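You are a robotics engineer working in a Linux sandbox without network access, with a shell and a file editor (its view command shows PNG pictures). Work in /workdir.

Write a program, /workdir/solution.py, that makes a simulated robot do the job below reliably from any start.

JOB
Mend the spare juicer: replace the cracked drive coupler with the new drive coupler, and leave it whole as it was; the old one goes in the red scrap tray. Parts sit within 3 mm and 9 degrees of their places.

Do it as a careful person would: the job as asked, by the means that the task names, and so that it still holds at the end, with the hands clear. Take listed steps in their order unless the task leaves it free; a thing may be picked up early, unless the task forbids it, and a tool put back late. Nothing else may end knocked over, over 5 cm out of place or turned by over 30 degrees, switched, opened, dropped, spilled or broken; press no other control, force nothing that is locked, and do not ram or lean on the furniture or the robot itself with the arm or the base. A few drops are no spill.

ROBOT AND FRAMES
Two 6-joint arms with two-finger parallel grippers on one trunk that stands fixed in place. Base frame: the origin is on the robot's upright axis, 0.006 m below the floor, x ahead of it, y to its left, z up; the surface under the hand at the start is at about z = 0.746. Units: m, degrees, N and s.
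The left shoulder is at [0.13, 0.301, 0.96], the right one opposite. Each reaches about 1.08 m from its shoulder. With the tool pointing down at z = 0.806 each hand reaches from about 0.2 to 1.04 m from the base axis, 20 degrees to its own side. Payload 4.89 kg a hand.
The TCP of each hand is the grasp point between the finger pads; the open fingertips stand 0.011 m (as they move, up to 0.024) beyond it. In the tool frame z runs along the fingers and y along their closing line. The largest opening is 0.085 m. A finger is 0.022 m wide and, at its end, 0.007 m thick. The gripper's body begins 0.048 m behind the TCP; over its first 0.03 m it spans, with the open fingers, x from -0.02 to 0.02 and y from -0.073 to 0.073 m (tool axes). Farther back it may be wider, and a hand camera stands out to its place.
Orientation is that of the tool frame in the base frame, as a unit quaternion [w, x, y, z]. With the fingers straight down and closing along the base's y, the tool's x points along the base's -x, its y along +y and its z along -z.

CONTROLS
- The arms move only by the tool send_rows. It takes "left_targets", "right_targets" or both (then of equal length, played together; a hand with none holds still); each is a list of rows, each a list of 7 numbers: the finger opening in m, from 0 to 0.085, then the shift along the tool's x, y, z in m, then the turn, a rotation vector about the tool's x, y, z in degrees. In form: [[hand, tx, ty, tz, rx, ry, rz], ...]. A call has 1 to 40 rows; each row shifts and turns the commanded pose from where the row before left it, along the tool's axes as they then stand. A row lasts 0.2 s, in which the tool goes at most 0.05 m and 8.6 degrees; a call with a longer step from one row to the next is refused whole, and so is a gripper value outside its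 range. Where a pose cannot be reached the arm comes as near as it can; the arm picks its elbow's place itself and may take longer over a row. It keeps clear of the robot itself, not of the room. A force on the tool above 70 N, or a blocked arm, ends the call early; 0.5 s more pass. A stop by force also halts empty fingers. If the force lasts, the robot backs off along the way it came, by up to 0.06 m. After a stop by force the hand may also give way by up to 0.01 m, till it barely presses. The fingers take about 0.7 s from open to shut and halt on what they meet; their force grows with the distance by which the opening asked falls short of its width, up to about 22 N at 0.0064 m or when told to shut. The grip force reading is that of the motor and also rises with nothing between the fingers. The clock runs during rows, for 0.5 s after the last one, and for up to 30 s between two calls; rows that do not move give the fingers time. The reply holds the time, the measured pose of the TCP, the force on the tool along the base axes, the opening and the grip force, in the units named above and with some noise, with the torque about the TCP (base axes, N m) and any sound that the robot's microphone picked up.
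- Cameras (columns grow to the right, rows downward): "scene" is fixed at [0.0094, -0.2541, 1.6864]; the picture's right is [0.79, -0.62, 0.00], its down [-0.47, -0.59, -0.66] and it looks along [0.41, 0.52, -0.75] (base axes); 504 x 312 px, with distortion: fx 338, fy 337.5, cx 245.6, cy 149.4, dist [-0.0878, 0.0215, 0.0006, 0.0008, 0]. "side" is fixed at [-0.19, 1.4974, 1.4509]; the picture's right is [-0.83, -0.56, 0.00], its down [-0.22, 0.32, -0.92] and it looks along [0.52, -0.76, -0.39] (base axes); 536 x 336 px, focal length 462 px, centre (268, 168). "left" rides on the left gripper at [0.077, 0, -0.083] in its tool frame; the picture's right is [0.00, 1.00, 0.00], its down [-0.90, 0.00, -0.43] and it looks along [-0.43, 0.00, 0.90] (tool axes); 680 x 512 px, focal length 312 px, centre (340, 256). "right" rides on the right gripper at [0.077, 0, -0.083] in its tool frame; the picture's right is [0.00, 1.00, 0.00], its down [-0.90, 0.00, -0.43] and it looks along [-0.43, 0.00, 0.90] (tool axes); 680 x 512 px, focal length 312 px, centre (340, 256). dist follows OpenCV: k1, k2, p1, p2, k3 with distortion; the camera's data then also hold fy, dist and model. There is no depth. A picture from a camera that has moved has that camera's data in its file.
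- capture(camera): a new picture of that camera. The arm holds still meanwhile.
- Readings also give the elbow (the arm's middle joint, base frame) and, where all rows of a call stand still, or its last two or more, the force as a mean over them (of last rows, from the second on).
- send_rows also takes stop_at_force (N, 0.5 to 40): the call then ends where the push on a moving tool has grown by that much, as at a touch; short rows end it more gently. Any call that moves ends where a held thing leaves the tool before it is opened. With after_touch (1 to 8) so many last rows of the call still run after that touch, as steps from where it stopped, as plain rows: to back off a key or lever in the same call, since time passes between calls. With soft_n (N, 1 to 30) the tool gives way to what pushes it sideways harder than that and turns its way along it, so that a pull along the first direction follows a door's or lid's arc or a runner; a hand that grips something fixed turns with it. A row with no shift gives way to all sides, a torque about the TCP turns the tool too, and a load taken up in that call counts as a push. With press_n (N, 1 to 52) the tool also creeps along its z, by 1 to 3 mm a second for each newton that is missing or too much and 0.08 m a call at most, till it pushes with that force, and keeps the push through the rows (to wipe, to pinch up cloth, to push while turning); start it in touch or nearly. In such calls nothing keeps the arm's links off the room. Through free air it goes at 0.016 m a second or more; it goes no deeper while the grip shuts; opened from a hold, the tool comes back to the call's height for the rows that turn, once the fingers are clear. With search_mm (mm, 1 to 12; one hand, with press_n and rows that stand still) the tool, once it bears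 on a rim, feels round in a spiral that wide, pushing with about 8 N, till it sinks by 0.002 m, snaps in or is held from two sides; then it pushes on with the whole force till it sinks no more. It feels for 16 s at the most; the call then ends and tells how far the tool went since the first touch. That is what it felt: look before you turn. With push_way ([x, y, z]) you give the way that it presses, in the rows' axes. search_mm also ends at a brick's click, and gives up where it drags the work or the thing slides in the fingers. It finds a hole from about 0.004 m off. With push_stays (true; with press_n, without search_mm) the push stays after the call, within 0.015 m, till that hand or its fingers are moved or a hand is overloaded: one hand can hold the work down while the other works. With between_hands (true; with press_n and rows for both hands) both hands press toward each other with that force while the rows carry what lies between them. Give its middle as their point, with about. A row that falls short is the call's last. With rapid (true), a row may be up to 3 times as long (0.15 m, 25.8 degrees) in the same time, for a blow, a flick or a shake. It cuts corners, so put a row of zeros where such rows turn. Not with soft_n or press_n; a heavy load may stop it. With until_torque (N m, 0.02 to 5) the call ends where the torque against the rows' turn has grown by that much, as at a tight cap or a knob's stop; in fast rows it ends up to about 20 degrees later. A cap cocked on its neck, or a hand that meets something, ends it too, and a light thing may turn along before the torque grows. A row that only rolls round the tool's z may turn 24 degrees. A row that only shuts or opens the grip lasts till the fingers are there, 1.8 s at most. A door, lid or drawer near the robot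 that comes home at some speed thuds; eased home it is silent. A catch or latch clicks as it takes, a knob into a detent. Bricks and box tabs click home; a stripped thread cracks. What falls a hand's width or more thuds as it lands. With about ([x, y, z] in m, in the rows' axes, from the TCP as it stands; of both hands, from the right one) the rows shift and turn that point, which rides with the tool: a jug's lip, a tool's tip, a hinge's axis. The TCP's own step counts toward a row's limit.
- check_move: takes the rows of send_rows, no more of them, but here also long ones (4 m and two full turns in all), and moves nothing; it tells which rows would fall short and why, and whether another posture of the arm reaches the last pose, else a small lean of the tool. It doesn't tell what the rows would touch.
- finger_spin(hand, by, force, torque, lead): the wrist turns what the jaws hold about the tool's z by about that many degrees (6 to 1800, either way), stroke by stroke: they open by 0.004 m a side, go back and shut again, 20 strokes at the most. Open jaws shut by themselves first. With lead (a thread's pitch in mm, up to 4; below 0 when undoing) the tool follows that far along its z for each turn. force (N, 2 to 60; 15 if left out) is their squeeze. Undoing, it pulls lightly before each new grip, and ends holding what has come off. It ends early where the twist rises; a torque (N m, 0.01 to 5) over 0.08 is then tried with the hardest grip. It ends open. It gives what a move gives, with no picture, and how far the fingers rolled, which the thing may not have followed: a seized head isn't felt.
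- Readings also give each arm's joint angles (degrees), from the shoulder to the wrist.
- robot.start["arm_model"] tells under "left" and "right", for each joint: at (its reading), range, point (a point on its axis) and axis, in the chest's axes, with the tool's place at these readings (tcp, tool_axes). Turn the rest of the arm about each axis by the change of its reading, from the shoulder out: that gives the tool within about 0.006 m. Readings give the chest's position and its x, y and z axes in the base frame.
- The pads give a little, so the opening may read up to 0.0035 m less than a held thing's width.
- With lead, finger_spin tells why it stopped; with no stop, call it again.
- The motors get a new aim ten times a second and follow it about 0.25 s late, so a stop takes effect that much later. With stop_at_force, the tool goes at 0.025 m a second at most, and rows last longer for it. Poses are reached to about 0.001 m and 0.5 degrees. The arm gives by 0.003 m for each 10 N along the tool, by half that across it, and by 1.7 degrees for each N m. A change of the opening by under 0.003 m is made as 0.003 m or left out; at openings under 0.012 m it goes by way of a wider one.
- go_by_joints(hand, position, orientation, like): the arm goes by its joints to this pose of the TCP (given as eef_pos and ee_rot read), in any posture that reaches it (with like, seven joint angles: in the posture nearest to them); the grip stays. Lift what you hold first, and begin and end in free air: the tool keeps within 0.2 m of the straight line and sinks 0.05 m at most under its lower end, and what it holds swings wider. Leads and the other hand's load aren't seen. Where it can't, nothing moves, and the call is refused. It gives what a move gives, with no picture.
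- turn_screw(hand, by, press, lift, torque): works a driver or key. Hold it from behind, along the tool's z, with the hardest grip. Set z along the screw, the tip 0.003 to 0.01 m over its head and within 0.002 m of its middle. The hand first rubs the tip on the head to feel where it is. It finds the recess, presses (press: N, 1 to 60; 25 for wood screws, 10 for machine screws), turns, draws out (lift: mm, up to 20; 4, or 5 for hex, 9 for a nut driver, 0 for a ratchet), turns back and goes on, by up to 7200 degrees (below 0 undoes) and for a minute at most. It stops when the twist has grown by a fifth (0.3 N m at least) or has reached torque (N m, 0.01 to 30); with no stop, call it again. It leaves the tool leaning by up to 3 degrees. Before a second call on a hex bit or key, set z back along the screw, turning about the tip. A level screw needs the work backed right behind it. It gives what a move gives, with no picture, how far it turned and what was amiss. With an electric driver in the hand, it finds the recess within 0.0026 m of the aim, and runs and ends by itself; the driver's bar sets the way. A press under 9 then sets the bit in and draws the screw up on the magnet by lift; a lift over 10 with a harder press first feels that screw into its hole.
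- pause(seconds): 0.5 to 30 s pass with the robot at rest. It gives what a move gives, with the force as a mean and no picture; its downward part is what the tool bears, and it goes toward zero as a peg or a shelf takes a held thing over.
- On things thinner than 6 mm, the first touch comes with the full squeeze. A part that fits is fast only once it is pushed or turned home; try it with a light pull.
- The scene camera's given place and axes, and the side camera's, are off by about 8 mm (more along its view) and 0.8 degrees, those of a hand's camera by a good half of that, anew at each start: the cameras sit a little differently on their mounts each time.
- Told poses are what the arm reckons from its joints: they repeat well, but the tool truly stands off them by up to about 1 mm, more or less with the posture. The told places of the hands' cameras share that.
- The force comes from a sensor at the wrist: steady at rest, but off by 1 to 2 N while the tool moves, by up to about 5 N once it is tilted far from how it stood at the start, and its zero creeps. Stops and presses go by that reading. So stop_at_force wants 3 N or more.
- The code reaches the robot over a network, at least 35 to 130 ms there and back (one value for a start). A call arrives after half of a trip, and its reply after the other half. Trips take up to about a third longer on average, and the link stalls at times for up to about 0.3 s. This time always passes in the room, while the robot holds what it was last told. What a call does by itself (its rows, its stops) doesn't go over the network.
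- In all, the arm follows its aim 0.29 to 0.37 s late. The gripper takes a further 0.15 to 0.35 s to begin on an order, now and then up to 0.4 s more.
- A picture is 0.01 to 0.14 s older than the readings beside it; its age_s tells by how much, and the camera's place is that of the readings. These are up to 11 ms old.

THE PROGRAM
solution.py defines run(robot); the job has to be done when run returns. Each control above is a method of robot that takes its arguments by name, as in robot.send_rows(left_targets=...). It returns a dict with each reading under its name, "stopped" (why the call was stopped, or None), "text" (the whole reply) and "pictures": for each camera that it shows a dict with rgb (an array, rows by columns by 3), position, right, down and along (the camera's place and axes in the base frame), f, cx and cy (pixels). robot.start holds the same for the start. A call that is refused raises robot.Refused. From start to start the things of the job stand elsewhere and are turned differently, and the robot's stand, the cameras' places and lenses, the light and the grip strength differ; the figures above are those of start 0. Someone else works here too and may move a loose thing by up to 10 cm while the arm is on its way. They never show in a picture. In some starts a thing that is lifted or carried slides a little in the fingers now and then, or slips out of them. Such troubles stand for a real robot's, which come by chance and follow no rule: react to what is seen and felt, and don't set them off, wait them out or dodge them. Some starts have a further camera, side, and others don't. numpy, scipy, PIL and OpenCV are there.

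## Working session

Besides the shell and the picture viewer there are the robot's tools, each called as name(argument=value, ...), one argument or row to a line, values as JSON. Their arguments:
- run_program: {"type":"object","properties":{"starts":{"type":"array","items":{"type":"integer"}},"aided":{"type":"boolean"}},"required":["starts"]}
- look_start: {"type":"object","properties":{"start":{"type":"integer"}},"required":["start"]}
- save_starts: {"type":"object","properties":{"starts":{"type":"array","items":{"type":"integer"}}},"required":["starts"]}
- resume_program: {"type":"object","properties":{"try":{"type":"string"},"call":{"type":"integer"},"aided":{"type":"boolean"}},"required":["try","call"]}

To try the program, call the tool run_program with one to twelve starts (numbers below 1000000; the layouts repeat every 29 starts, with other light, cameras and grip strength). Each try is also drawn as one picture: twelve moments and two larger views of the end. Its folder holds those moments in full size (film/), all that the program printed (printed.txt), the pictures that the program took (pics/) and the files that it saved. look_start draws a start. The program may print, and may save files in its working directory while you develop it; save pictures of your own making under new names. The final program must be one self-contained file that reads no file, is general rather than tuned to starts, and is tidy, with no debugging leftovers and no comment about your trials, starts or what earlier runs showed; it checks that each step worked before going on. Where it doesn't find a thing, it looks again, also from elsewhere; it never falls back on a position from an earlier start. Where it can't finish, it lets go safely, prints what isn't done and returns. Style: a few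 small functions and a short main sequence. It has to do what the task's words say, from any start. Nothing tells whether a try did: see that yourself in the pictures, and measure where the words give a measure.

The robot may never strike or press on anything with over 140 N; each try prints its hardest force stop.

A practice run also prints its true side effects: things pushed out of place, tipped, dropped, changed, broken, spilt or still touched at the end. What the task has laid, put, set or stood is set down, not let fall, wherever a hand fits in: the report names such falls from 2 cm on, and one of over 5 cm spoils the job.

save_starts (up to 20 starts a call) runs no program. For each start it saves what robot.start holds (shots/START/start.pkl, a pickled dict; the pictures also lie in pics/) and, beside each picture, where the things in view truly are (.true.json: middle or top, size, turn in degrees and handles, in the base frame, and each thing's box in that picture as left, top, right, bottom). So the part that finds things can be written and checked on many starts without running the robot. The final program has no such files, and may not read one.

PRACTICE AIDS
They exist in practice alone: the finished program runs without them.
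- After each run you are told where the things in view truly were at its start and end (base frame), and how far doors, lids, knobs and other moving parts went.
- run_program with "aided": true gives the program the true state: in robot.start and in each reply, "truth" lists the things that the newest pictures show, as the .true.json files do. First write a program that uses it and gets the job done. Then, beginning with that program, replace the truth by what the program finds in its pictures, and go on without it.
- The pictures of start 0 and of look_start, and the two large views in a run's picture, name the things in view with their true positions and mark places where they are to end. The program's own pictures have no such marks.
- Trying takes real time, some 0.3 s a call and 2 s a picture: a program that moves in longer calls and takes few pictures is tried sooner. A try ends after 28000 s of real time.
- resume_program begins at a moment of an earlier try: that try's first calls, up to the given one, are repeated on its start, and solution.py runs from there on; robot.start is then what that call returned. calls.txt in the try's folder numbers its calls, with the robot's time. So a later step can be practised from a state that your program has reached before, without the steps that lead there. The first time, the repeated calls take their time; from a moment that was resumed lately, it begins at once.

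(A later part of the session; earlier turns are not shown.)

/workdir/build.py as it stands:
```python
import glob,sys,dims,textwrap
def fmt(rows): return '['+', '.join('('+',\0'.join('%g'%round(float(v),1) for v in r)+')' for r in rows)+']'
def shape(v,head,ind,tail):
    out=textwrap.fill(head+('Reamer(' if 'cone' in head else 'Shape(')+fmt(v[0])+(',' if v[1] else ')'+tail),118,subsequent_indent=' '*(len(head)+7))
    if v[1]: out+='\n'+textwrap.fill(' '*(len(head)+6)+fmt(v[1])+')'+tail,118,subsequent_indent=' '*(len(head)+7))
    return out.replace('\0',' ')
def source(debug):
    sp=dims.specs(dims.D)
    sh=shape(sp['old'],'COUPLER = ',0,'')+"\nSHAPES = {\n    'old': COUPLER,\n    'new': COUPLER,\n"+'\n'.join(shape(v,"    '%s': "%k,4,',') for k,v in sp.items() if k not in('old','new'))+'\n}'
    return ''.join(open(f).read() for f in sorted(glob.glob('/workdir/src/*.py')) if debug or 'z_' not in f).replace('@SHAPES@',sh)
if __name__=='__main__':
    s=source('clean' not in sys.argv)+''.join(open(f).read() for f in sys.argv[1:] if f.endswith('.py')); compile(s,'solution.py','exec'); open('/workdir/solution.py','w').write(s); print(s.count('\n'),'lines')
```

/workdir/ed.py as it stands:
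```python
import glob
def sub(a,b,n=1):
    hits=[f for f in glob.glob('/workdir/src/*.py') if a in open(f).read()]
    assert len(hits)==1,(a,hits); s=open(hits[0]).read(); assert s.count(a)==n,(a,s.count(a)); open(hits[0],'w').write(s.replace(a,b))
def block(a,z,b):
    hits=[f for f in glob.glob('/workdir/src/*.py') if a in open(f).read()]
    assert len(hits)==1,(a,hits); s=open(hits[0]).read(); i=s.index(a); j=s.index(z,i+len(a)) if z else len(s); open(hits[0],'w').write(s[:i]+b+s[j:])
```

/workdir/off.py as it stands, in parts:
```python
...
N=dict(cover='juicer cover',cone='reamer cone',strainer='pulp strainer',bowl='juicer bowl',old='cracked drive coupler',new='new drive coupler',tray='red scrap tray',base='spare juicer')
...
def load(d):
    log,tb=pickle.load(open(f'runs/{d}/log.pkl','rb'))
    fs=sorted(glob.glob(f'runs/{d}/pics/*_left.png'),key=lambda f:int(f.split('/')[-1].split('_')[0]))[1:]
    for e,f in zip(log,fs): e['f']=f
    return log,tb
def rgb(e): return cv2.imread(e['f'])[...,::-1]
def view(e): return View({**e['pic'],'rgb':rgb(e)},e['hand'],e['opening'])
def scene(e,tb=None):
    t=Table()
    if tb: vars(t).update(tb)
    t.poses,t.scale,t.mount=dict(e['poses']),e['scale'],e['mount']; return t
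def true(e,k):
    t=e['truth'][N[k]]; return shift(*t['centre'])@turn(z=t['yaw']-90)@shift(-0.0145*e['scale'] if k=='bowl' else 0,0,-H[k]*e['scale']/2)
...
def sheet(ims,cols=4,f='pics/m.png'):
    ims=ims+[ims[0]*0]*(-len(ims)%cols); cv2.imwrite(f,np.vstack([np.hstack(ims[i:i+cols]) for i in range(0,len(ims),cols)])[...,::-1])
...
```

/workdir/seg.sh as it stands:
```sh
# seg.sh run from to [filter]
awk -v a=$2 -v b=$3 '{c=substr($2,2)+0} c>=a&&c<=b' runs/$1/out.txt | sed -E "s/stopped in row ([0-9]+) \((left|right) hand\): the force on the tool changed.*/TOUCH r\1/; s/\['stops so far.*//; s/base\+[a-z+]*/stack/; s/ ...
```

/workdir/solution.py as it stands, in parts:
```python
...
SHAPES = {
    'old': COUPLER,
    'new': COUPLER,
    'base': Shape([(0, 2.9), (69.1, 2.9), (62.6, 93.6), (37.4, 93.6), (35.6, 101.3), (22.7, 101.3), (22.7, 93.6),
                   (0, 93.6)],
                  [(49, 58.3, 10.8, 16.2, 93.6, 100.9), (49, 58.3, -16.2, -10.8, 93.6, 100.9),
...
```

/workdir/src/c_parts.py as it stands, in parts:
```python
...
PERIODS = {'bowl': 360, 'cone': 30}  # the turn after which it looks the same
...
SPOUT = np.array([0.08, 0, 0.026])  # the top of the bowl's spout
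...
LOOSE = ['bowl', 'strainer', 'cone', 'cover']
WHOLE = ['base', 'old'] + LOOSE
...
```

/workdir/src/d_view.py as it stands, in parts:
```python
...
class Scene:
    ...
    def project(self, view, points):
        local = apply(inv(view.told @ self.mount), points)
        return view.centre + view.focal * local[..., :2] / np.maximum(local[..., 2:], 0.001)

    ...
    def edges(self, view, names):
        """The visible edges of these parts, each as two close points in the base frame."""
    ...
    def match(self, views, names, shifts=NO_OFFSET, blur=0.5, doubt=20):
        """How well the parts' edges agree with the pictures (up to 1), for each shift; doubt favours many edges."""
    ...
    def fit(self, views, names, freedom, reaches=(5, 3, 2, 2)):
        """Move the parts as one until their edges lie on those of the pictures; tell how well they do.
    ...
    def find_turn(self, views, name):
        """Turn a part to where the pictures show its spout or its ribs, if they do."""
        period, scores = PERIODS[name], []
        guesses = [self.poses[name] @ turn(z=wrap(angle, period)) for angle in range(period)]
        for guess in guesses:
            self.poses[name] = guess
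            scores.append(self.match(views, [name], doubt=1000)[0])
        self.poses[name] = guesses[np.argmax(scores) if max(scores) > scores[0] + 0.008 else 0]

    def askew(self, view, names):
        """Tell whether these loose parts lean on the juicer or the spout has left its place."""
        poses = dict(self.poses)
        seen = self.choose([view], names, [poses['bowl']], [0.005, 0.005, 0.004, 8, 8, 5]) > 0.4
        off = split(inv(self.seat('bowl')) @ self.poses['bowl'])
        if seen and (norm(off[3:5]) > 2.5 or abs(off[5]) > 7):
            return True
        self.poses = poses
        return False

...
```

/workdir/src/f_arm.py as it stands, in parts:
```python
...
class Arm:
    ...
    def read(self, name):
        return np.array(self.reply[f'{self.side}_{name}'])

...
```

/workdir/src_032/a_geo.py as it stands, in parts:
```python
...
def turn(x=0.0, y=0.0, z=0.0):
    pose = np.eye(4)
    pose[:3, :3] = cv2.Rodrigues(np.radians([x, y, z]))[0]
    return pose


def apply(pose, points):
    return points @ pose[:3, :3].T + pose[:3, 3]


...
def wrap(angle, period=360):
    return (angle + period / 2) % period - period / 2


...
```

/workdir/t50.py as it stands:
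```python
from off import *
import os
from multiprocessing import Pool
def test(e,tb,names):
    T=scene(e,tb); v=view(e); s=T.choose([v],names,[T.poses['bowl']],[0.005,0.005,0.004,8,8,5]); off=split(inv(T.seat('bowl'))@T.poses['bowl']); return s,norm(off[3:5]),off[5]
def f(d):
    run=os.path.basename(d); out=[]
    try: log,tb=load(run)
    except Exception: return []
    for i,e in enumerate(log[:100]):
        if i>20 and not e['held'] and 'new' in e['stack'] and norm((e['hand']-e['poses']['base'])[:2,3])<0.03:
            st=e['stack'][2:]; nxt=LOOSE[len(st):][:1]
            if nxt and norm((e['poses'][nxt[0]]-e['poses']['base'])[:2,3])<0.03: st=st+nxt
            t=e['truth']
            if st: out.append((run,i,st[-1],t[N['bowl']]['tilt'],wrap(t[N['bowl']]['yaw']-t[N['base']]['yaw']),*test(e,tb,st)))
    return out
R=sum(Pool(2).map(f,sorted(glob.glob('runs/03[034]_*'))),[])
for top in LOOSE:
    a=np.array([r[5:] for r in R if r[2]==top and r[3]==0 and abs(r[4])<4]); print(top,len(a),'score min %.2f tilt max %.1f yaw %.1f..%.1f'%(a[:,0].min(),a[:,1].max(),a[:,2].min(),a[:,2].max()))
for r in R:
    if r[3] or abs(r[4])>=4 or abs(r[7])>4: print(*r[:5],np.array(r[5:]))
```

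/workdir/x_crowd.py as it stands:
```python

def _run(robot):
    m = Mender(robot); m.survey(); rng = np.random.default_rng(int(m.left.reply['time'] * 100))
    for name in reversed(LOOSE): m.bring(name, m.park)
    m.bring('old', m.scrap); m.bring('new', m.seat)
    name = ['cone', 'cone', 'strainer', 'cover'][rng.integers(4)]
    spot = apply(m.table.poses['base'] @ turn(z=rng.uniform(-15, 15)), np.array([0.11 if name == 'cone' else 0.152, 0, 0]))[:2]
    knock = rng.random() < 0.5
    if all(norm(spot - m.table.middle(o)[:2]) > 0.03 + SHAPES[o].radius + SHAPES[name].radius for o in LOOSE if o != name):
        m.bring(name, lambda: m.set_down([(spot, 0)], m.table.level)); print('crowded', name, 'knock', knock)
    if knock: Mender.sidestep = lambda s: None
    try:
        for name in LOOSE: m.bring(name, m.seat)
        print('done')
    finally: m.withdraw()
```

```bash
cd /workdir && cat > t51.py <<'E'
from off import *
import os
from multiprocessing import Pool
def curve(T,vs,names):
    T.fit(vs,names,[0.003,0.003,0.002,3,3,3]); p=T.poses['bowl']; out=[]
    for a in range(360):
        T.poses['bowl']=p@turn(z=a); s1=T.match(vs,['bowl'],doubt=1e6)[0]*1e6; n=sum(T.edges(v,['bowl']).shape[1] for v in vs); out.append((s1,n))
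    return np.array(out)
def f(d):
    run=os.path.basename(d); out=[]
    try: log,tb=load(run)
    except Exception: return []
    T=scene(log[8],tb); out.append((run,8,'cal',curve(T,[view(e) for e in log[4:7]],WHOLE)))
    for i,e in enumerate(log[:100]):
        if i<9: continue
        t=e['truth']; T=scene(e,tb)
        if t[N['bowl']]['tilt']>2 or abs(wrap(t[N['bowl']]['yaw']-t[N['base']]['yaw']))>60: continue
        if e['held']=='bowl':
            T.poses['bowl']=e['hand']@e['in_hand']; out.append((run,i,'held',curve(T,[view(e)],['bowl'])))
        elif not e['held'] and norm((e['hand']-true(e,'bowl'))[:2,3])<0.01:
            st=[k for k in LOOSE if norm((e['poses'][k]-e['poses']['bowl'])[:2,3])<0.03]
            out.append((run,i,st[-1],curve(T,[view(e)],st)))
    return out
R=sum(Pool(2).map(f,sorted(glob.glob('runs/03[034]_*'))),[]); pickle.dump(R,open('turns.pkl','wb'))
E
time python3 t51.py; cat > t52.py <<'E'
import pickle,numpy as np
R=pickle.load(open('turns.pkl','rb'))
for kind in ('cal','held','bowl','strainer','cone','cover'):
    rs=[r for r in R if r[2]==kind]; print(kind,len(rs),'N',np.median([r[3][0,1] for r in rs]),end=': ')
    for doubt in (1000,500,250,120,50):
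        m=[]
        for r in rs:
            s=r[3][:,0]/(r[3][:,1]+doubt); o=s[6:-5]; m.append(((max(s[:2].max(),s[-1])-o.max())*(r[3][0,1]+doubt),(o.argmax()+6+180)%360-180))
        m.sort(); print('d%d min %.0f@%d n<0 %d med %.0f |'%(doubt,*m[0],sum(x[0]<0 for x in m),m[len(m)//2][0]),end=' ')
    print()
E
python3 t52.py
```

```text
Still running in the background as job /tmp/bash_jobs.1000/c43c60fa8de6 (pid 11758).
```

```bash
cd /workdir; ps aux --sort=-%cpu | head -5 | cut -c1-160; cat /tmp/bash_jobs.1000/c43c60fa8de6/std*; nproc
```

```text
USER       PID %CPU %MEM    VSZ   RSS TTY      STAT START   TIME COMMAND
root         1  0.4  0.3  66704 14324 ?        S<Ll 02:26   2:30 /process_api --firecracker-init --addr 0.0.0.0:2024 --max-ws-buffer-size 32768 --block-local-co
2
```

```bash
cd /workdir && cat /tmp/bash_jobs.1000/c43c60fa8de6/stdout; grep -v "^  *\^\|~~" /tmp/bash_jobs.1000/c43c60fa8de6/stderr | cut -c1-160 | grep -v nix/store | head -24
```

```text
multiprocessing.pool.RemoteTraceback: 
"""
Traceback (most recent call last):
  File "/workdir/t51.py", line 13, in f
    T=scene(log[8],tb); out.append((run,8,'cal',curve(T,[view(e) for e in log[4:7]],WHOLE)))
  File "/workdir/t51.py", line 5, in curve
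    T.fit(vs,names,[0.003,0.003,0.002,3,3,3]); p=T.poses['bowl']; out=[]
  File "<string>", line 354, in fit
KeyError: 'base'
"""

The above exception was the direct cause of the following exception:

Traceback (most recent call last):
  File "/workdir/t51.py", line 24, in <module>
    R=sum(Pool(2).map(f,sorted(glob.glob('runs/03[034]_*'))),[]); pickle.dump(R,open('turns.pkl','wb'))
KeyError: 'base'

real	30m18.263s
user	53m49.414s
```

```bash
cd /workdir && sed -i "s/for a in range(360):/for a in [*range(19),*range(-18,0)]:/; s/    T=scene(log\[8\],tb); out/    if 'new' not in log[8]['poses']: return []\n    T=scene(log[8],tb); out/" t51.py && sed -i "s/(o.argmax()+6+180)%360-180/(o.argmax()+6+18)%37-18/" t52.py && timeout 560 python3 t51.py && python3 t52.py
```

```text
cal 29 N 241.0: d1000 min 23@-12 n<0 0 med 74 | d500 min 23@-12 n<0 0 med 75 | d250 min 24@-12 n<0 0 med 75 | d120 min 25@-12 n<0 0 med 76 | d50 min 25@-12 n<0 0 med 77 | 
held 130 N 316.0: d1000 min -21@-6 n<0 7 med 41 | d500 min -22@-17 n<0 6 med 41 | d250 min -26@-17 n<0 6 med 41 | d120 min -30@-17 n<0 6 med 40 | d50 min -34@-17 n<0 5 med 39 | 
bowl 108 N 397.0: d1000 min -52@-9 n<0 14 med 12 | d500 min -52@-9 n<0 9 med 17 | d250 min -51@-9 n<0 5 med 23 | d120 min -51@-9 n<0 2 med 28 | d50 min -51@-9 n<0 1 med 32 | 
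strainer 61 N 91.0: d1000 min -15@14 n<0 20 med 5 | d500 min -13@14 n<0 14 med 6 | d250 min -10@14 n<0 6 med 9 | d120 min -7@14 n<0 4 med 12 | d50 min -8@12 n<0 2 med 16 | 
cone 53 N 82.0: d1000 min -10@-10 n<0 12 med 3 | d500 min -9@-10 n<0 7 med 5 | d250 min -7@-10 n<0 4 med 7 | d120 min -4@-10 n<0 2 med 10 | d50 min -0@-10 n<0 1 med 14 | 
cover 27 N 85.0: d1000 min -9@-13 n<0 13 med 0 | d500 min -8@-13 n<0 11 med 2 | d250 min -6@-10 n<0 7 med 4 | d120 min -3@-10 n<0 3 med 7 | d50 min -0@-10 n<0 1 med 10 | 
```

```bash
cd /workdir && cat > e26.py <<'E'
from ed import *
block("        period, scores = PERIODS[name], []","    def askew(",'''        def score(pose, doubt=1000):
            self.poses[name] = pose
            return self.match(views, [name], doubt=doubt)[0]

        last, period = self.poses[name], PERIODS[name]
        best = max((last @ turn(z=wrap(angle, period)) for angle in range(period)), key=score)
        better = score(best) > score(last) + 0.008 and score(best, 20) > score(last, 20) + 0.03
        self.poses[name] = best if better else last

''')
sub("[0.005, 0.005, 0.004, 8, 8, 5]) > 0.4\n        off","[0.005, 0.005, 0.004, 8, 8, 5]) > 0.35\n        off")
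E
python3 e26.py; sed -i "s/if r\[3\] or abs(r\[4\])>=4 or abs(r\[7\])>4: print/if (r[3] or abs(r[4])>=4 or abs(r[7])>4) and not (r[0]=='034_start3011' and r[1]>49): print/; s/enumerate(log\[:100\])/enumerate(log[:50 if run=='034_start3011' else 100])/" t50.py; timeout 570 python3 t50.py
```

```text
bowl 31 score min 0.68 tilt max 0.4 yaw -1.5..1.7
strainer 35 score min 0.69 tilt max 0.5 yaw -13.7..13.7
cone 26 score min 0.62 tilt max 0.8 yaw -10.2..13.4
cover 30 score min 0.43 tilt max 1.1 yaw -10.4..2.1
030_start2008 43 strainer 0 1.0 [  0.71   0.2  -10.12]
030_start2008 47 cone 0 1.0 [ 0.67  0.2  13.42]
030_start2008 51 cover 0 1.0 [  0.57   0.08 -10.38]
033_start3006 45 strainer 0 0.0 [ 0.69  0.17 13.67]
033_start3006 49 cone 0 0.0 [  0.65   0.3  -10.23]
033_start3006 53 cover 0 0.0 [  0.56   0.15 -10.32]
033_start3008 60 strainer 5 4.0 [ 0.39  4.33 15.22]
033_start3008 68 strainer 5 4.0 [ 0.65  4.46 15.43]
033_start3008 82 strainer 5 4.0 [ 0.63  4.53 15.36]
033_start3008 93 strainer 5 4.0 [0.68 4.43 1.91]
034_start3009 49 strainer 0 -1.0 [  0.72   0.19 -13.67]
034_start3009 61 strainer 0 -80.0 [  0.8    0.07 -79.95]
034_start3009 62 strainer 0 -80.0 [  0.8    0.1  -79.88]
034_start3009 68 cone 0 -80.0 [  0.72   0.04 -79.93]
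034_start3009 72 cover 0 -80.0 [  0.54   0.4  -79.9 ]
034_start3009 73 cover 0 -80.0 [  0.53   0.45 -80.53]
034_start3011 48 strainer 5 16.0 [ 0.73  4.38 14.99]
034_start3011 49 strainer 5 16.0 [ 0.71  3.77 14.91]
```

```bash
cd /workdir && python3 - <<'E'
from off import *
import os,re
from collections import Counter
C=Counter()
for d in sorted(glob.glob('runs/03[02-4]_*')):
    run=os.path.basename(d)
    try: log,tb=load(run)
    except Exception: continue
    w=1e3*(np.array(log[-1]['truth'][N['cone']]['centre'])-log[-1]['truth'][N['base']]['centre']-log[6]['truth'][N['cone']]['centre']+log[6]['truth'][N['base']]['centre'])
    if norm(w)<10:
        C[round(w[2])]+=1
        if norm(w)>1.9: print(run,w,log[-1]['truth'][N['cone']]['tilt'],log[-1]['truth'][N['new']]['tilt'])
print(C)
E
./seg.sh 034_start3008 180 200 'fit|felt|>' | cut -c1-130
```

```text
033_start3008 [4. 0. 2.] 4 4
033_start3011 [ 2. -1.  1.] 2 2
034_start3008 [2. 0. 2.] 2 2
Counter({0: 25, 1: 6, 2: 2})
c180 fit p48 strainer 0.76 [616.5 227.4 875.5 -0. 0. -168.9] ERR strainer [0.5 0.4 1. ] yaw -1.9 tilt 0.0/0
c180 > locate ('cone',)
c182 fit p49 cone 0.66 [669.2 390.5 738.8 -0. 0. -169.6] ERR cone [0.2 0.5 2.3] yaw 0.4 tilt 0.0/0
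c182 > pick ('cone',)
c182 > grip ('cone',)
c184 felt left [-0.2 -0.4 -0.1]
c187 fit p50 cone 0.57 [669.1 390.3 776.6 0.1 2. -169.5] ERR cone [1.2 0.3 1.1] yaw 0.5 tilt 2.0/0
c187 > seat cone
c189 fit p51 cone 0.50 [616. 228. 925.5 -0.2 0.5 -169.2] ERR cone [1.2 0.1 -0. ] yaw -0.2 tilt 0.5/2
c191 felt left [-0. -0.2 5.7]
c193 > confirm ('cone',)
c195 fit p52 cone 0.46 [616.6 227.5 880.1 -0. 0. -168.5] ERR cone [1.6 0.5 -0.4] yaw 0.5 tilt 0.0/0
c195 > locate ('cover',)
c197 fit p53 cover 0.61 [466.3 197.7 736.8 -0. 0. -168.9] ERR cover [0.3 -0.3 0.2] yaw 0.1 tilt 0.0/0
c197 > pick ('cover',)
c197 > grip ('cover',)
c199 felt left [0.4 0.1 -1.2]
```

```bash
cd /workdir && python3 - <<'E'
from off import *
ims=[]
for run,i in (('030_start2008',51),('033_start3006',45),('034_start3009',49),('033_start3001',50)):
    log,tb=load(run); e=log[i]; T=scene(e,tb); v=view(e)
    px=T.project(v,T.edges(v,['bowl'])[0]); c=T.project(v,apply(T.poses['bowl'],SPOUT*T.scale)); k=4; size=400
    M=np.array([[k,0,size/2-k*c[0]],[0,k,size/2-k*c[1]]]); im=cv2.warpAffine(np.ascontiguousarray(rgb(e)),M,(size,size),flags=cv2.INTER_CUBIC)
    for p in px@M[:,:2].T+M[:,2]: cv2.circle(im,tuple(np.int32(np.round(p*16))),24,(0,0,255),-1,cv2.LINE_AA,4)
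    ims.append(im)
sheet(ims,4)
E
```

```text
(no output)
```

View /workdir/pics/m.png

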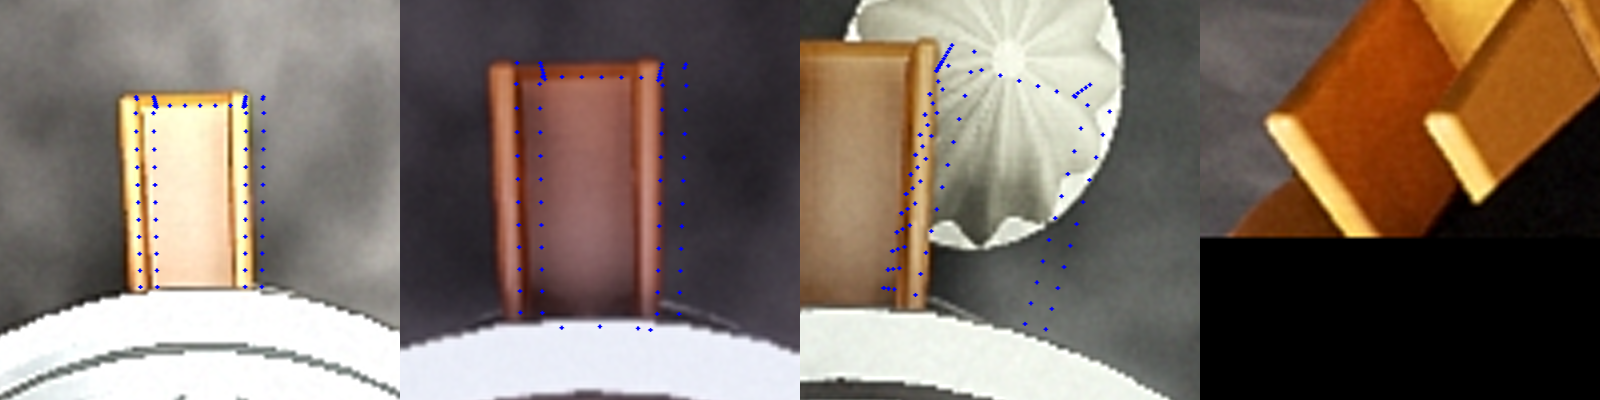

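```bash
cd /workdir && cat > e27.py <<'E'
from ed import *
block("        def score(pose, doubt=1000):","    def askew(",'''        def score(angle, doubt=300 * len(views)):
            self.poses[name] = last @ turn(z=angle)
            return self.match(views, [name], doubt=doubt)[0]

        last, period, best = self.poses[name], PERIODS[name], 0
        for steps in (np.arange(period), np.arange(-15, 15, 0.3)):
            best = max(wrap(best + steps, period), key=score)
        better = score(best, 1000) > score(0, 1000) + 0.008 and score(best, 20) > score(0, 20) + 0.03
        self.poses[name] = last @ turn(z=best) if better else last

''')
E
python3 e27.py; timeout 575 python3 t50.py
```

```text
bowl 31 score min 0.72 tilt max 0.4 yaw -1.5..1.6
strainer 35 score min 0.71 tilt max 0.5 yaw -13.7..2.4
cone 26 score min 0.62 tilt max 0.8 yaw -1.6..13.4
cover 30 score min 0.43 tilt max 1.1 yaw -10.4..2.1
030_start2008 47 cone 0 1.0 [ 0.67  0.22 13.41]
030_start2008 51 cover 0 1.0 [  0.57   0.07 -10.37]
033_start3008 60 strainer 5 4.0 [ 0.39  4.31 15.36]
033_start3008 68 strainer 5 4.0 [ 0.64  4.46 15.53]
033_start3008 82 strainer 5 4.0 [ 0.63  4.51 13.2 ]
033_start3008 93 strainer 5 4.0 [0.68 4.43 1.91]
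034_start3009 49 strainer 0 -1.0 [  0.72   0.19 -13.67]
034_start3009 61 strainer 0 -80.0 [  0.8    0.1  -79.94]
034_start3009 62 strainer 0 -80.0 [  0.8    0.12 -79.88]
034_start3009 68 cone 0 -80.0 [  0.72   0.08 -79.9 ]
034_start3009 72 cover 0 -80.0 [  0.54   0.4  -79.9 ]
034_start3009 73 cover 0 -80.0 [  0.53   0.45 -80.53]
034_start3011 48 strainer 5 16.0 [ 0.73  4.38 15.  ]
034_start3011 49 strainer 5 16.0 [ 0.71  3.77 14.91]
```

```bash
cd /workdir && python3 - <<'E'
from ed import *
sub("abs(off[5]) > 7","abs(off[5]) > 20")
s=open('x_crowd.py').read().replace("knock = rng.random() < 0.5","knock = name == 'cone' and rng.random() < 0.4").replace("> 0.03 + SHAPES","> 0.015 + SHAPES")
open('x_crowd.py','w').write(s)
E
python3 build.py x_crowd.py
```

```text
1264 lines
```

run_program(
  starts=[3008,3011,3000,3002,3009,3001,3005,3010],
  aided=true,
)

```text
start 3008: the program ran to its end; ended at 99 s after 25 calls; force stops 0; side effects: sj cover is still touched; picture: runs/035_start3008/film.png
truly, at the start (base frame, m): spare juicer middle [0.615, 0.228, 0.796], turned -80.0 degrees; new drive coupler middle [0.453, 0.16, 0.77], turned 73.0 degrees; juicer bowl middle [0.6, 0.225, 0.863], turned -80.0 degrees; pulp strainer middle [0.615, 0.228, 0.892], turned -80.0 degrees; reamer cone middle [0.615, 0.228, 0.909], turned -80.0 degrees; juicer cover middle [0.615, 0.228, 0.932], turned -80.0 degrees; scrap tray top [0.379, -0.234, 0.741], turned -99.0 degrees; red scrap tray middle [0.379, -0.234, 0.752], turned -99.0 degrees
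truly, at the end (base frame, m): spare juicer middle [0.615, 0.228, 0.796], turned -80.0 degrees; new drive coupler middle [0.453, 0.16, 0.77], turned 73.0 degrees; juicer bowl middle [0.6, 0.225, 0.863], turned -80.0 degrees; pulp strainer middle [0.615, 0.228, 0.892], turned -80.0 degrees; reamer cone middle [0.615, 0.228, 0.909], turned -80.0 degrees; juicer cover middle [0.614, 0.228, 0.994], turned -80.0 degrees; scrap tray top [0.379, -0.234, 0.741], turned -99.0 degrees; spare juicer leaflet middle [0.909, 0.398, 0.873], turned -91.0 degrees
m.park)
                                 ~~~~~~~^^^^^^^^^^^^^^
  File "solution.py", line 1145, in bring
    return put()
  File "solution.py", line 1201, in g
    r = f(self, *a, **k)
  File "solution.py", line 1039, in park
    spots, room = self.table.room_for(self.held)
                  ~~~~~~~~~~~~~~~~~~~^^^^^^^^^^^
  File "solution.py", line 538, in room_for
    for x, y, radius, _ in self.obstacles(but=name)[1:]:
        ^^^^^^^^^^^^^^^
ValueError: too many values to unpack (expected 4)

start 3011: the program ran to its end; ended at 99 s after 26 calls; force stops 0; side effects: sj cover is still touched; picture: runs/035_start3011/film.png
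truly, at the start (base frame, m): spare juicer middle [0.517, 0.112, 0.795], turned -87.0 degrees; new drive coupler middle [0.44, 0.398, 0.768], turned 12.0 degrees; juicer bowl middle [0.501, 0.111, 0.863], turned -87.0 degrees; pulp strainer middle [0.517, 0.112, 0.893], turned -87.0 degrees; reamer cone middle [0.517, 0.112, 0.91], turned -87.0 degrees; juicer cover middle [0.517, 0.112, 0.933], turned -87.0 degrees; scrap tray top [0.378, -0.221, 0.738], turned -97.0 degrees; spare juicer leaflet middle [0.782, 0.391, 0.866], turned -90.0 degrees; red scrap tray middle [0.378, -0.221, 0.748], turned -97.0 degrees
truly, at the end (base frame, m): spare juicer middle [0.517, 0.112, 0.795], turned -87.0 degrees; new drive coupler middle [0.44, 0.398, 0.768], turned 12.0 degrees; juicer bowl middle [0.501, 0.111, 0.863], turned -87.0 degrees; pulp strainer middle [0.517, 0.112, 0.893], turned -87.0 degrees; reamer cone middle [0.517, 0.112, 0.91], turned -87.0 degrees; juicer cover middle [0.516, 0.112, 0.996], turned -87.0 degrees; scrap tray top [0.378, -0.221, 0.738], turned -97.0 degrees; spare juicer leaflet middle [0.782, 0.391, 0.866], turned -90.0 degrees
m.park)
                                 ~~~~~~~^^^^^^^^^^^^^^
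  File "solution.py", line 1145, in bring
    return put()
  File "solution.py", line 1201, in g
    r = f(self, *a, **k)
  File "solution.py", line 1039, in park
    spots, room = self.table.room_for(self.held)
                  ~~~~~~~~~~~~~~~~~~~^^^^^^^^^^^
  File "solution.py", line 538, in room_for
    for x, y, radius, _ in self.obstacles(but=name)[1:]:
        ^^^^^^^^^^^^^^^
ValueError: too many values to unpack (expected 4)

start 3000: the program ran to its end; ended at 96 s after 25 calls; force stops 0; side effects: sj cover is still touched; picture: runs/035_start3000/film.png
truly, at the start (base frame, m): spare juicer middle [0.503, 0.285, 0.803], turned -114.0 degrees; new drive coupler middle [0.564, 0.524, 0.775], turned -4.0 degrees; juicer bowl middle [0.489, 0.291, 0.872], turned -114.0 degrees; pulp strainer middle [0.503, 0.285, 0.903], turned -114.0 degrees; reamer cone middle [0.503, 0.285, 0.92], turned -114.0 degrees; juicer cover middle [0.503, 0.285, 0.943], turned -114.0 degrees; scrap tray top [0.378, -0.097, 0.744], turned -95.0 degrees; red scrap tray middle [0.378, -0.097, 0.755], turned -95.0 degrees
truly, at the end (base frame, m): spare juicer middle [0.503, 0.285, 0.803], turned -114.0 degrees; new drive coupler middle [0.564, 0.524, 0.775], turned -4.0 degrees; juicer bowl middle [0.489, 0.291, 0.872], turned -114.0 degrees; pulp strainer middle [0.503, 0.284, 0.903], turned -114.0 degrees; reamer cone middle [0.503, 0.285, 0.92], turned -114.0 degrees; juicer cover middle [0.503, 0.284, 1.008], turned -114.0 degrees; scrap tray top [0.378, -0.097, 0.744], turned -95.0 degrees
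m.park)
                                 ~~~~~~~^^^^^^^^^^^^^^
  File "solution.py", line 1145, in bring
    return put()
  File "solution.py", line 1201, in g
    r = f(self, *a, **k)
  File "solution.py", line 1039, in park
    spots, room = self.table.room_for(self.held)
                  ~~~~~~~~~~~~~~~~~~~^^^^^^^^^^^
  File "solution.py", line 538, in room_for
    for x, y, radius, _ in self.obstacles(but=name)[1:]:
        ^^^^^^^^^^^^^^^
ValueError: too many values to unpack (expected 4)

start 3002: the program ran to its end; ended at 98 s after 26 calls; force stops 0; side effects: sj cover is still touched; picture: runs/035_start3002/film.png
truly, at the start (base frame, m): spare juicer middle [0.538, 0.188, 0.794], turned -10.0 degrees; new drive coupler middle [0.383, 0.254, 0.768], turned 78.0 degrees; juicer bowl middle [0.536, 0.173, 0.86], turned -10.0 degrees; pulp strainer middle [0.538, 0.188, 0.889], turned -10.0 degrees; reamer cone middle [0.538, 0.188, 0.906], turned -10.0 degrees; juicer cover middle [0.538, 0.188, 0.928], turned -10.0 degrees; scrap tray top [0.486, -0.202, 0.739], turned -82.0 degrees; red scrap tray middle [0.486, -0.202, 0.749], turned -82.0 degrees; spare juicer leaflet middle [0.831, 0.43, 0.875], turned -89.0 degrees
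truly, at the end (base frame, m): spare juicer middle [0.538, 0.188, 0.794], turned -10.0 degrees; new drive coupler middle [0.383, 0.254, 0.768], turned 78.0 degrees; juicer bowl middle [0.536, 0.173, 0.86], turned -10.0 degrees; pulp strainer middle [0.538, 0.188, 0.889], turned -10.0 degrees; reamer cone middle [0.538, 0.188, 0.906], turned -10.0 degrees; juicer cover middle [0.538, 0.188, 0.991], turned -10.0 degrees; scrap tray top [0.486, -0.202, 0.739], turned -82.0 degrees; spare juicer leaflet middle [0.831, 0.43, 0.875], turned -89.0 degrees
m.park)
                                 ~~~~~~~^^^^^^^^^^^^^^
  File "solution.py", line 1145, in bring
    return put()
  File "solution.py", line 1201, in g
    r = f(self, *a, **k)
  File "solution.py", line 1039, in park
    spots, room = self.table.room_for(self.held)
                  ~~~~~~~~~~~~~~~~~~~^^^^^^^^^^^
  File "solution.py", line 538, in room_for
    for x, y, radius, _ in self.obstacles(but=name)[1:]:
        ^^^^^^^^^^^^^^^
ValueError: too many values to unpack (expected 4)

start 3009: the program ran to its end; ended at 97 s after 25 calls; force stops 0; side effects: sj cover is still touched; picture: runs/035_start3009/film.png
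truly, at the start (base frame, m): spare juicer middle [0.709, 0.129, 0.794], turned -124.0 degrees; new drive coupler middle [0.654, 0.304, 0.767], turned -29.0 degrees; juicer bowl middle [0.696, 0.138, 0.862], turned -124.0 degrees; pulp strainer middle [0.709, 0.129, 0.892], turned -124.0 degrees; reamer cone middle [0.709, 0.129, 0.909], turned -124.0 degrees; juicer cover middle [0.709, 0.129, 0.932], turned -124.0 degrees; scrap tray top [0.453, -0.138, 0.737], turned -103.0 degrees; juice glass middle [0.83, -0.331, 0.785], turned -103.0 degrees; red scrap tray middle [0.453, -0.138, 0.748], turned -103.0 degrees
truly, at the end (base frame, m): spare juicer middle [0.709, 0.129, 0.794], turned -124.0 degrees; new drive coupler middle [0.654, 0.304, 0.767], turned -29.0 degrees; juicer bowl middle [0.696, 0.138, 0.862], turned -124.0 degrees; pulp strainer middle [0.709, 0.129, 0.892], turned -124.0 degrees; reamer cone middle [0.709, 0.129, 0.909], turned -124.0 degrees; juicer cover middle [0.709, 0.129, 0.995], turned -124.0 degrees; scrap tray top [0.453, -0.138, 0.737], turned -103.0 degrees
m.park)
                                 ~~~~~~~^^^^^^^^^^^^^^
  File "solution.py", line 1145, in bring
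    return put()
  File "solution.py", line 1201, in g
    r = f(self, *a, **k)
  File "solution.py", line 1039, in park
    spots, room = self.table.room_for(self.held)
                  ~~~~~~~~~~~~~~~~~~~^^^^^^^^^^^
  File "solution.py", line 538, in room_for
    for x, y, radius, _ in self.obstacles(but=name)[1:]:
        ^^^^^^^^^^^^^^^
ValueError: too many values to unpack (expected 4)

start 3001: the program ran to its end; ended at 93 s after 25 calls; force stops 0; side effects: sj cover is still touched; picture: runs/035_start3001/film.png
truly, at the start (base frame, m): spare juicer middle [0.641, 0.196, 0.793], turned -115.0 degrees; new drive coupler middle [0.444, 0.241, 0.766], turned 50.0 degrees; juicer bowl middle [0.627, 0.203, 0.862], turned -115.0 degrees; pulp strainer middle [0.641, 0.196, 0.892], turned -115.0 degrees; reamer cone middle [0.641, 0.196, 0.909], turned -115.0 degrees; juicer cover middle [0.641, 0.196, 0.932], turned -115.0 degrees; scrap tray top [0.4, -0.113, 0.735], turned -93.0 degrees; red scrap tray middle [0.4, -0.113, 0.746], turned -93.0 degrees; juice glass middle [0.803, -0.241, 0.78], turned -93.0 degrees; spare juicer leaflet middle [0.852, 0.555, 0.873], turned -81.0 degrees
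truly, at the end (base frame, m): spare juicer middle [0.641, 0.196, 0.793], turned -115.0 degrees; new drive coupler middle [0.444, 0.241, 0.766], turned 50.0 degrees; juicer bowl middle [0.627, 0.203, 0.862], turned -115.0 degrees; pulp strainer middle [0.641, 0.196, 0.892], turned -115.0 degrees; reamer cone middle [0.641, 0.196, 0.909], turned -115.0 degrees; juicer cover middle [0.641, 0.196, 0.997], turned -115.0 degrees; scrap tray top [0.4, -0.113, 0.735], turned -93.0 degrees
m.park)
                                 ~~~~~~~^^^^^^^^^^^^^^
  File "solution.py", line 1145, in bring
    return put()
  File "solution.py", line 1201, in g
    r = f(self, *a, **k)
  File "solution.py", line 1039, in park
    spots, room = self.table.room_for(self.held)
                  ~~~~~~~~~~~~~~~~~~~^^^^^^^^^^^
  File "solution.py", line 538, in room_for
    for x, y, radius, _ in self.obstacles(but=name)[1:]:
        ^^^^^^^^^^^^^^^
ValueError: too many values to unpack (expected 4)

start 3005: the program ran to its end; ended at 93 s after 25 calls; force stops 0; side effects: sj cover is still touched; picture: runs/035_start3005/film.png
truly, at the start (base frame, m): spare juicer middle [0.768, 0.09, 0.79], turned -134.0 degrees; new drive coupler middle [0.889, 0.241, 0.764], turned 104.0 degrees; juicer bowl middle [0.758, 0.101, 0.856], turned -134.0 degrees; pulp strainer middle [0.768, 0.09, 0.885], turned -134.0 degrees; reamer cone middle [0.768, 0.09, 0.902], turned -134.0 degrees; juicer cover middle [0.768, 0.09, 0.924], turned -134.0 degrees; scrap tray top [0.511, -0.091, 0.735], turned -122.0 degrees; red scrap tray middle [0.511, -0.091, 0.747], turned -122.0 degrees; juice glass middle [0.802, -0.398, 0.784], turned -122.0 degrees
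truly, at the end (base frame, m): spare juicer middle [0.768, 0.09, 0.79], turned -134.0 degrees; new drive coupler middle [0.889, 0.241, 0.764], turned 104.0 degrees; juicer bowl middle [0.758, 0.101, 0.856], turned -134.0 degrees; pulp strainer middle [0.768, 0.09, 0.885], turned -134.0 degrees; reamer cone middle [0.768, 0.09, 0.902], turned -134.0 degrees; juicer cover middle [0.768, 0.09, 0.987], turned -134.0 degrees; scrap tray top [0.511, -0.091, 0.735], turned -122.0 degrees; red scrap tray middle [0.511, -0.091, 0.747], turned -122.0 degrees
m.park)
                                 ~~~~~~~^^^^^^^^^^^^^^
  File "solution.py", line 1145, in bring
    return put()
  File "solution.py", line 1201, in g
    r = f(self, *a, **k)
  File "solution.py", line 1039, in park
    spots, room = self.table.room_for(self.held)
                  ~~~~~~~~~~~~~~~~~~~^^^^^^^^^^^
  File "solution.py", line 538, in room_for
    for x, y, radius, _ in self.obstacles(but=name)[1:]:
        ^^^^^^^^^^^^^^^
ValueError: too many values to unpack (expected 4)

start 3010: the program ran to its end; ended at 94 s after 25 calls; force stops 0; side effects: sj cover is still touched; picture: runs/035_start3010/film.png
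truly, at the start (base frame, m): spare juicer middle [0.58, 0.219, 0.804], turned -49.0 degrees; new drive coupler middle [0.503, 0.394, 0.777], turned 41.0 degrees; juicer bowl middle [0.568, 0.209, 0.872], turned -49.0 degrees; pulp strainer middle [0.58, 0.219, 0.903], turned -49.0 degrees; reamer cone middle [0.58, 0.219, 0.92], turned -49.0 degrees; juicer cover middle [0.58, 0.219, 0.943], turned -49.0 degrees; scrap tray top [0.374, -0.124, 0.746], turned -96.0 degrees; red scrap tray middle [0.374, -0.124, 0.757], turned -96.0 degrees; juice glass middle [0.77, -0.274, 0.79], turned -96.0 degrees
truly, at the end (base frame, m): spare juicer middle [0.58, 0.219, 0.804], turned -49.0 degrees; new drive coupler middle [0.503, 0.394, 0.777], turned 41.0 degrees; juicer bowl middle [0.568, 0.209, 0.872], turned -49.0 degrees; pulp strainer middle [0.58, 0.219, 0.903], turned -49.0 degrees; reamer cone middle [0.58, 0.219, 0.92], turned -49.0 degrees; juicer cover middle [0.58, 0.219, 1.007], turned -49.0 degrees; scrap tray top [0.374, -0.124, 0.746], turned -96.0 degrees
m.park)
                                 ~~~~~~~^^^^^^^^^^^^^^
  File "solution.py", line 1145, in bring
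    return put()
  File "solution.py", line 1201, in g
    r = f(self, *a, **k)
  File "solution.py", line 1039, in park
    spots, room = self.table.room_for(self.held)
                  ~~~~~~~~~~~~~~~~~~~^^^^^^^^^^^
  File "solution.py", line 538, in room_for
    for x, y, radius, _ in self.obstacles(but=name)[1:]:
        ^^^^^^^^^^^^^^^
ValueError: too many values to unpack (expected 4)
```

```bash
cd /workdir && grep -n "obstacles" src/*.py && wc -l src/*.py && cat x_crowd.py
```

```text
src/e_table.py:71:    def obstacles(self, but=None):
src/e_table.py:89:        for x, y, radius, _ in self.obstacles(but=name)[1:]:
src/g_job.py:15:def overlaps(balls, obstacles):
src/g_job.py:18:    aside = radius + obstacles[:, 2] + 0.01 - norm(balls[:, None, :2] - obstacles[:, :2], axis=2)
src/g_job.py:19:    return np.array([aside, obstacles[:, 4] - z + radius, z + radius + 0.01 - obstacles[:, 3]])[:, aside > 0]
src/g_job.py:51:        obstacles = self.table.obstacles(but=self.held)
src/g_job.py:53:            obstacles = obstacles[norm(obstacles[:, :2] - target[:2], axis=1) > np.minimum(obstacles[:, 2], 0.06)]
src/g_job.py:57:            aside, up, down = overlaps(balls, obstacles)
src/g_job.py:75:        obstacles = self.table.obstacles(but=self.held)
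src/g_job.py:76:        needs = [pose[2, 3] + overlaps(self.bulk(arm, pose)[0], obstacles)[1].max() + 0.02 for pose in path]
   69 src/a_geo.py
   53 src/b_shape.py
   44 src/c_parts.py
  264 src/d_view.py
  114 src/e_table.py
  111 src/f_arm.py
  507 src/g_job.py
   68 src/z_debug.py
 1230 total

def _run(robot):
    m = Mender(robot); m.survey(); rng = np.random.default_rng(int(m.left.reply['time'] * 100))
    for name in reversed(LOOSE): m.bring(name, m.park)
    m.bring('old', m.scrap); m.bring('new', m.seat)
    name = ['cone', 'cone', 'strainer', 'cover'][rng.integers(4)]
    spot = apply(m.table.poses['base'] @ turn(z=rng.uniform(-15, 15)), np.array([0.11 if name == 'cone' else 0.152, 0, 0]))[:2]
    knock = name == 'cone' and rng.random() < 0.4
    if all(norm(spot - m.table.middle(o)[:2]) > 0.015 + SHAPES[o].radius + SHAPES[name].radius for o in LOOSE if o != name):
        m.bring(name, lambda: m.set_down([(spot, 0)], m.table.level)); print('crowded', name, 'knock', knock)
    if knock: Mender.sidestep = lambda s: None
    try:
        for name in LOOSE: m.bring(name, m.seat)
        print('done')
    finally: m.withdraw()
```

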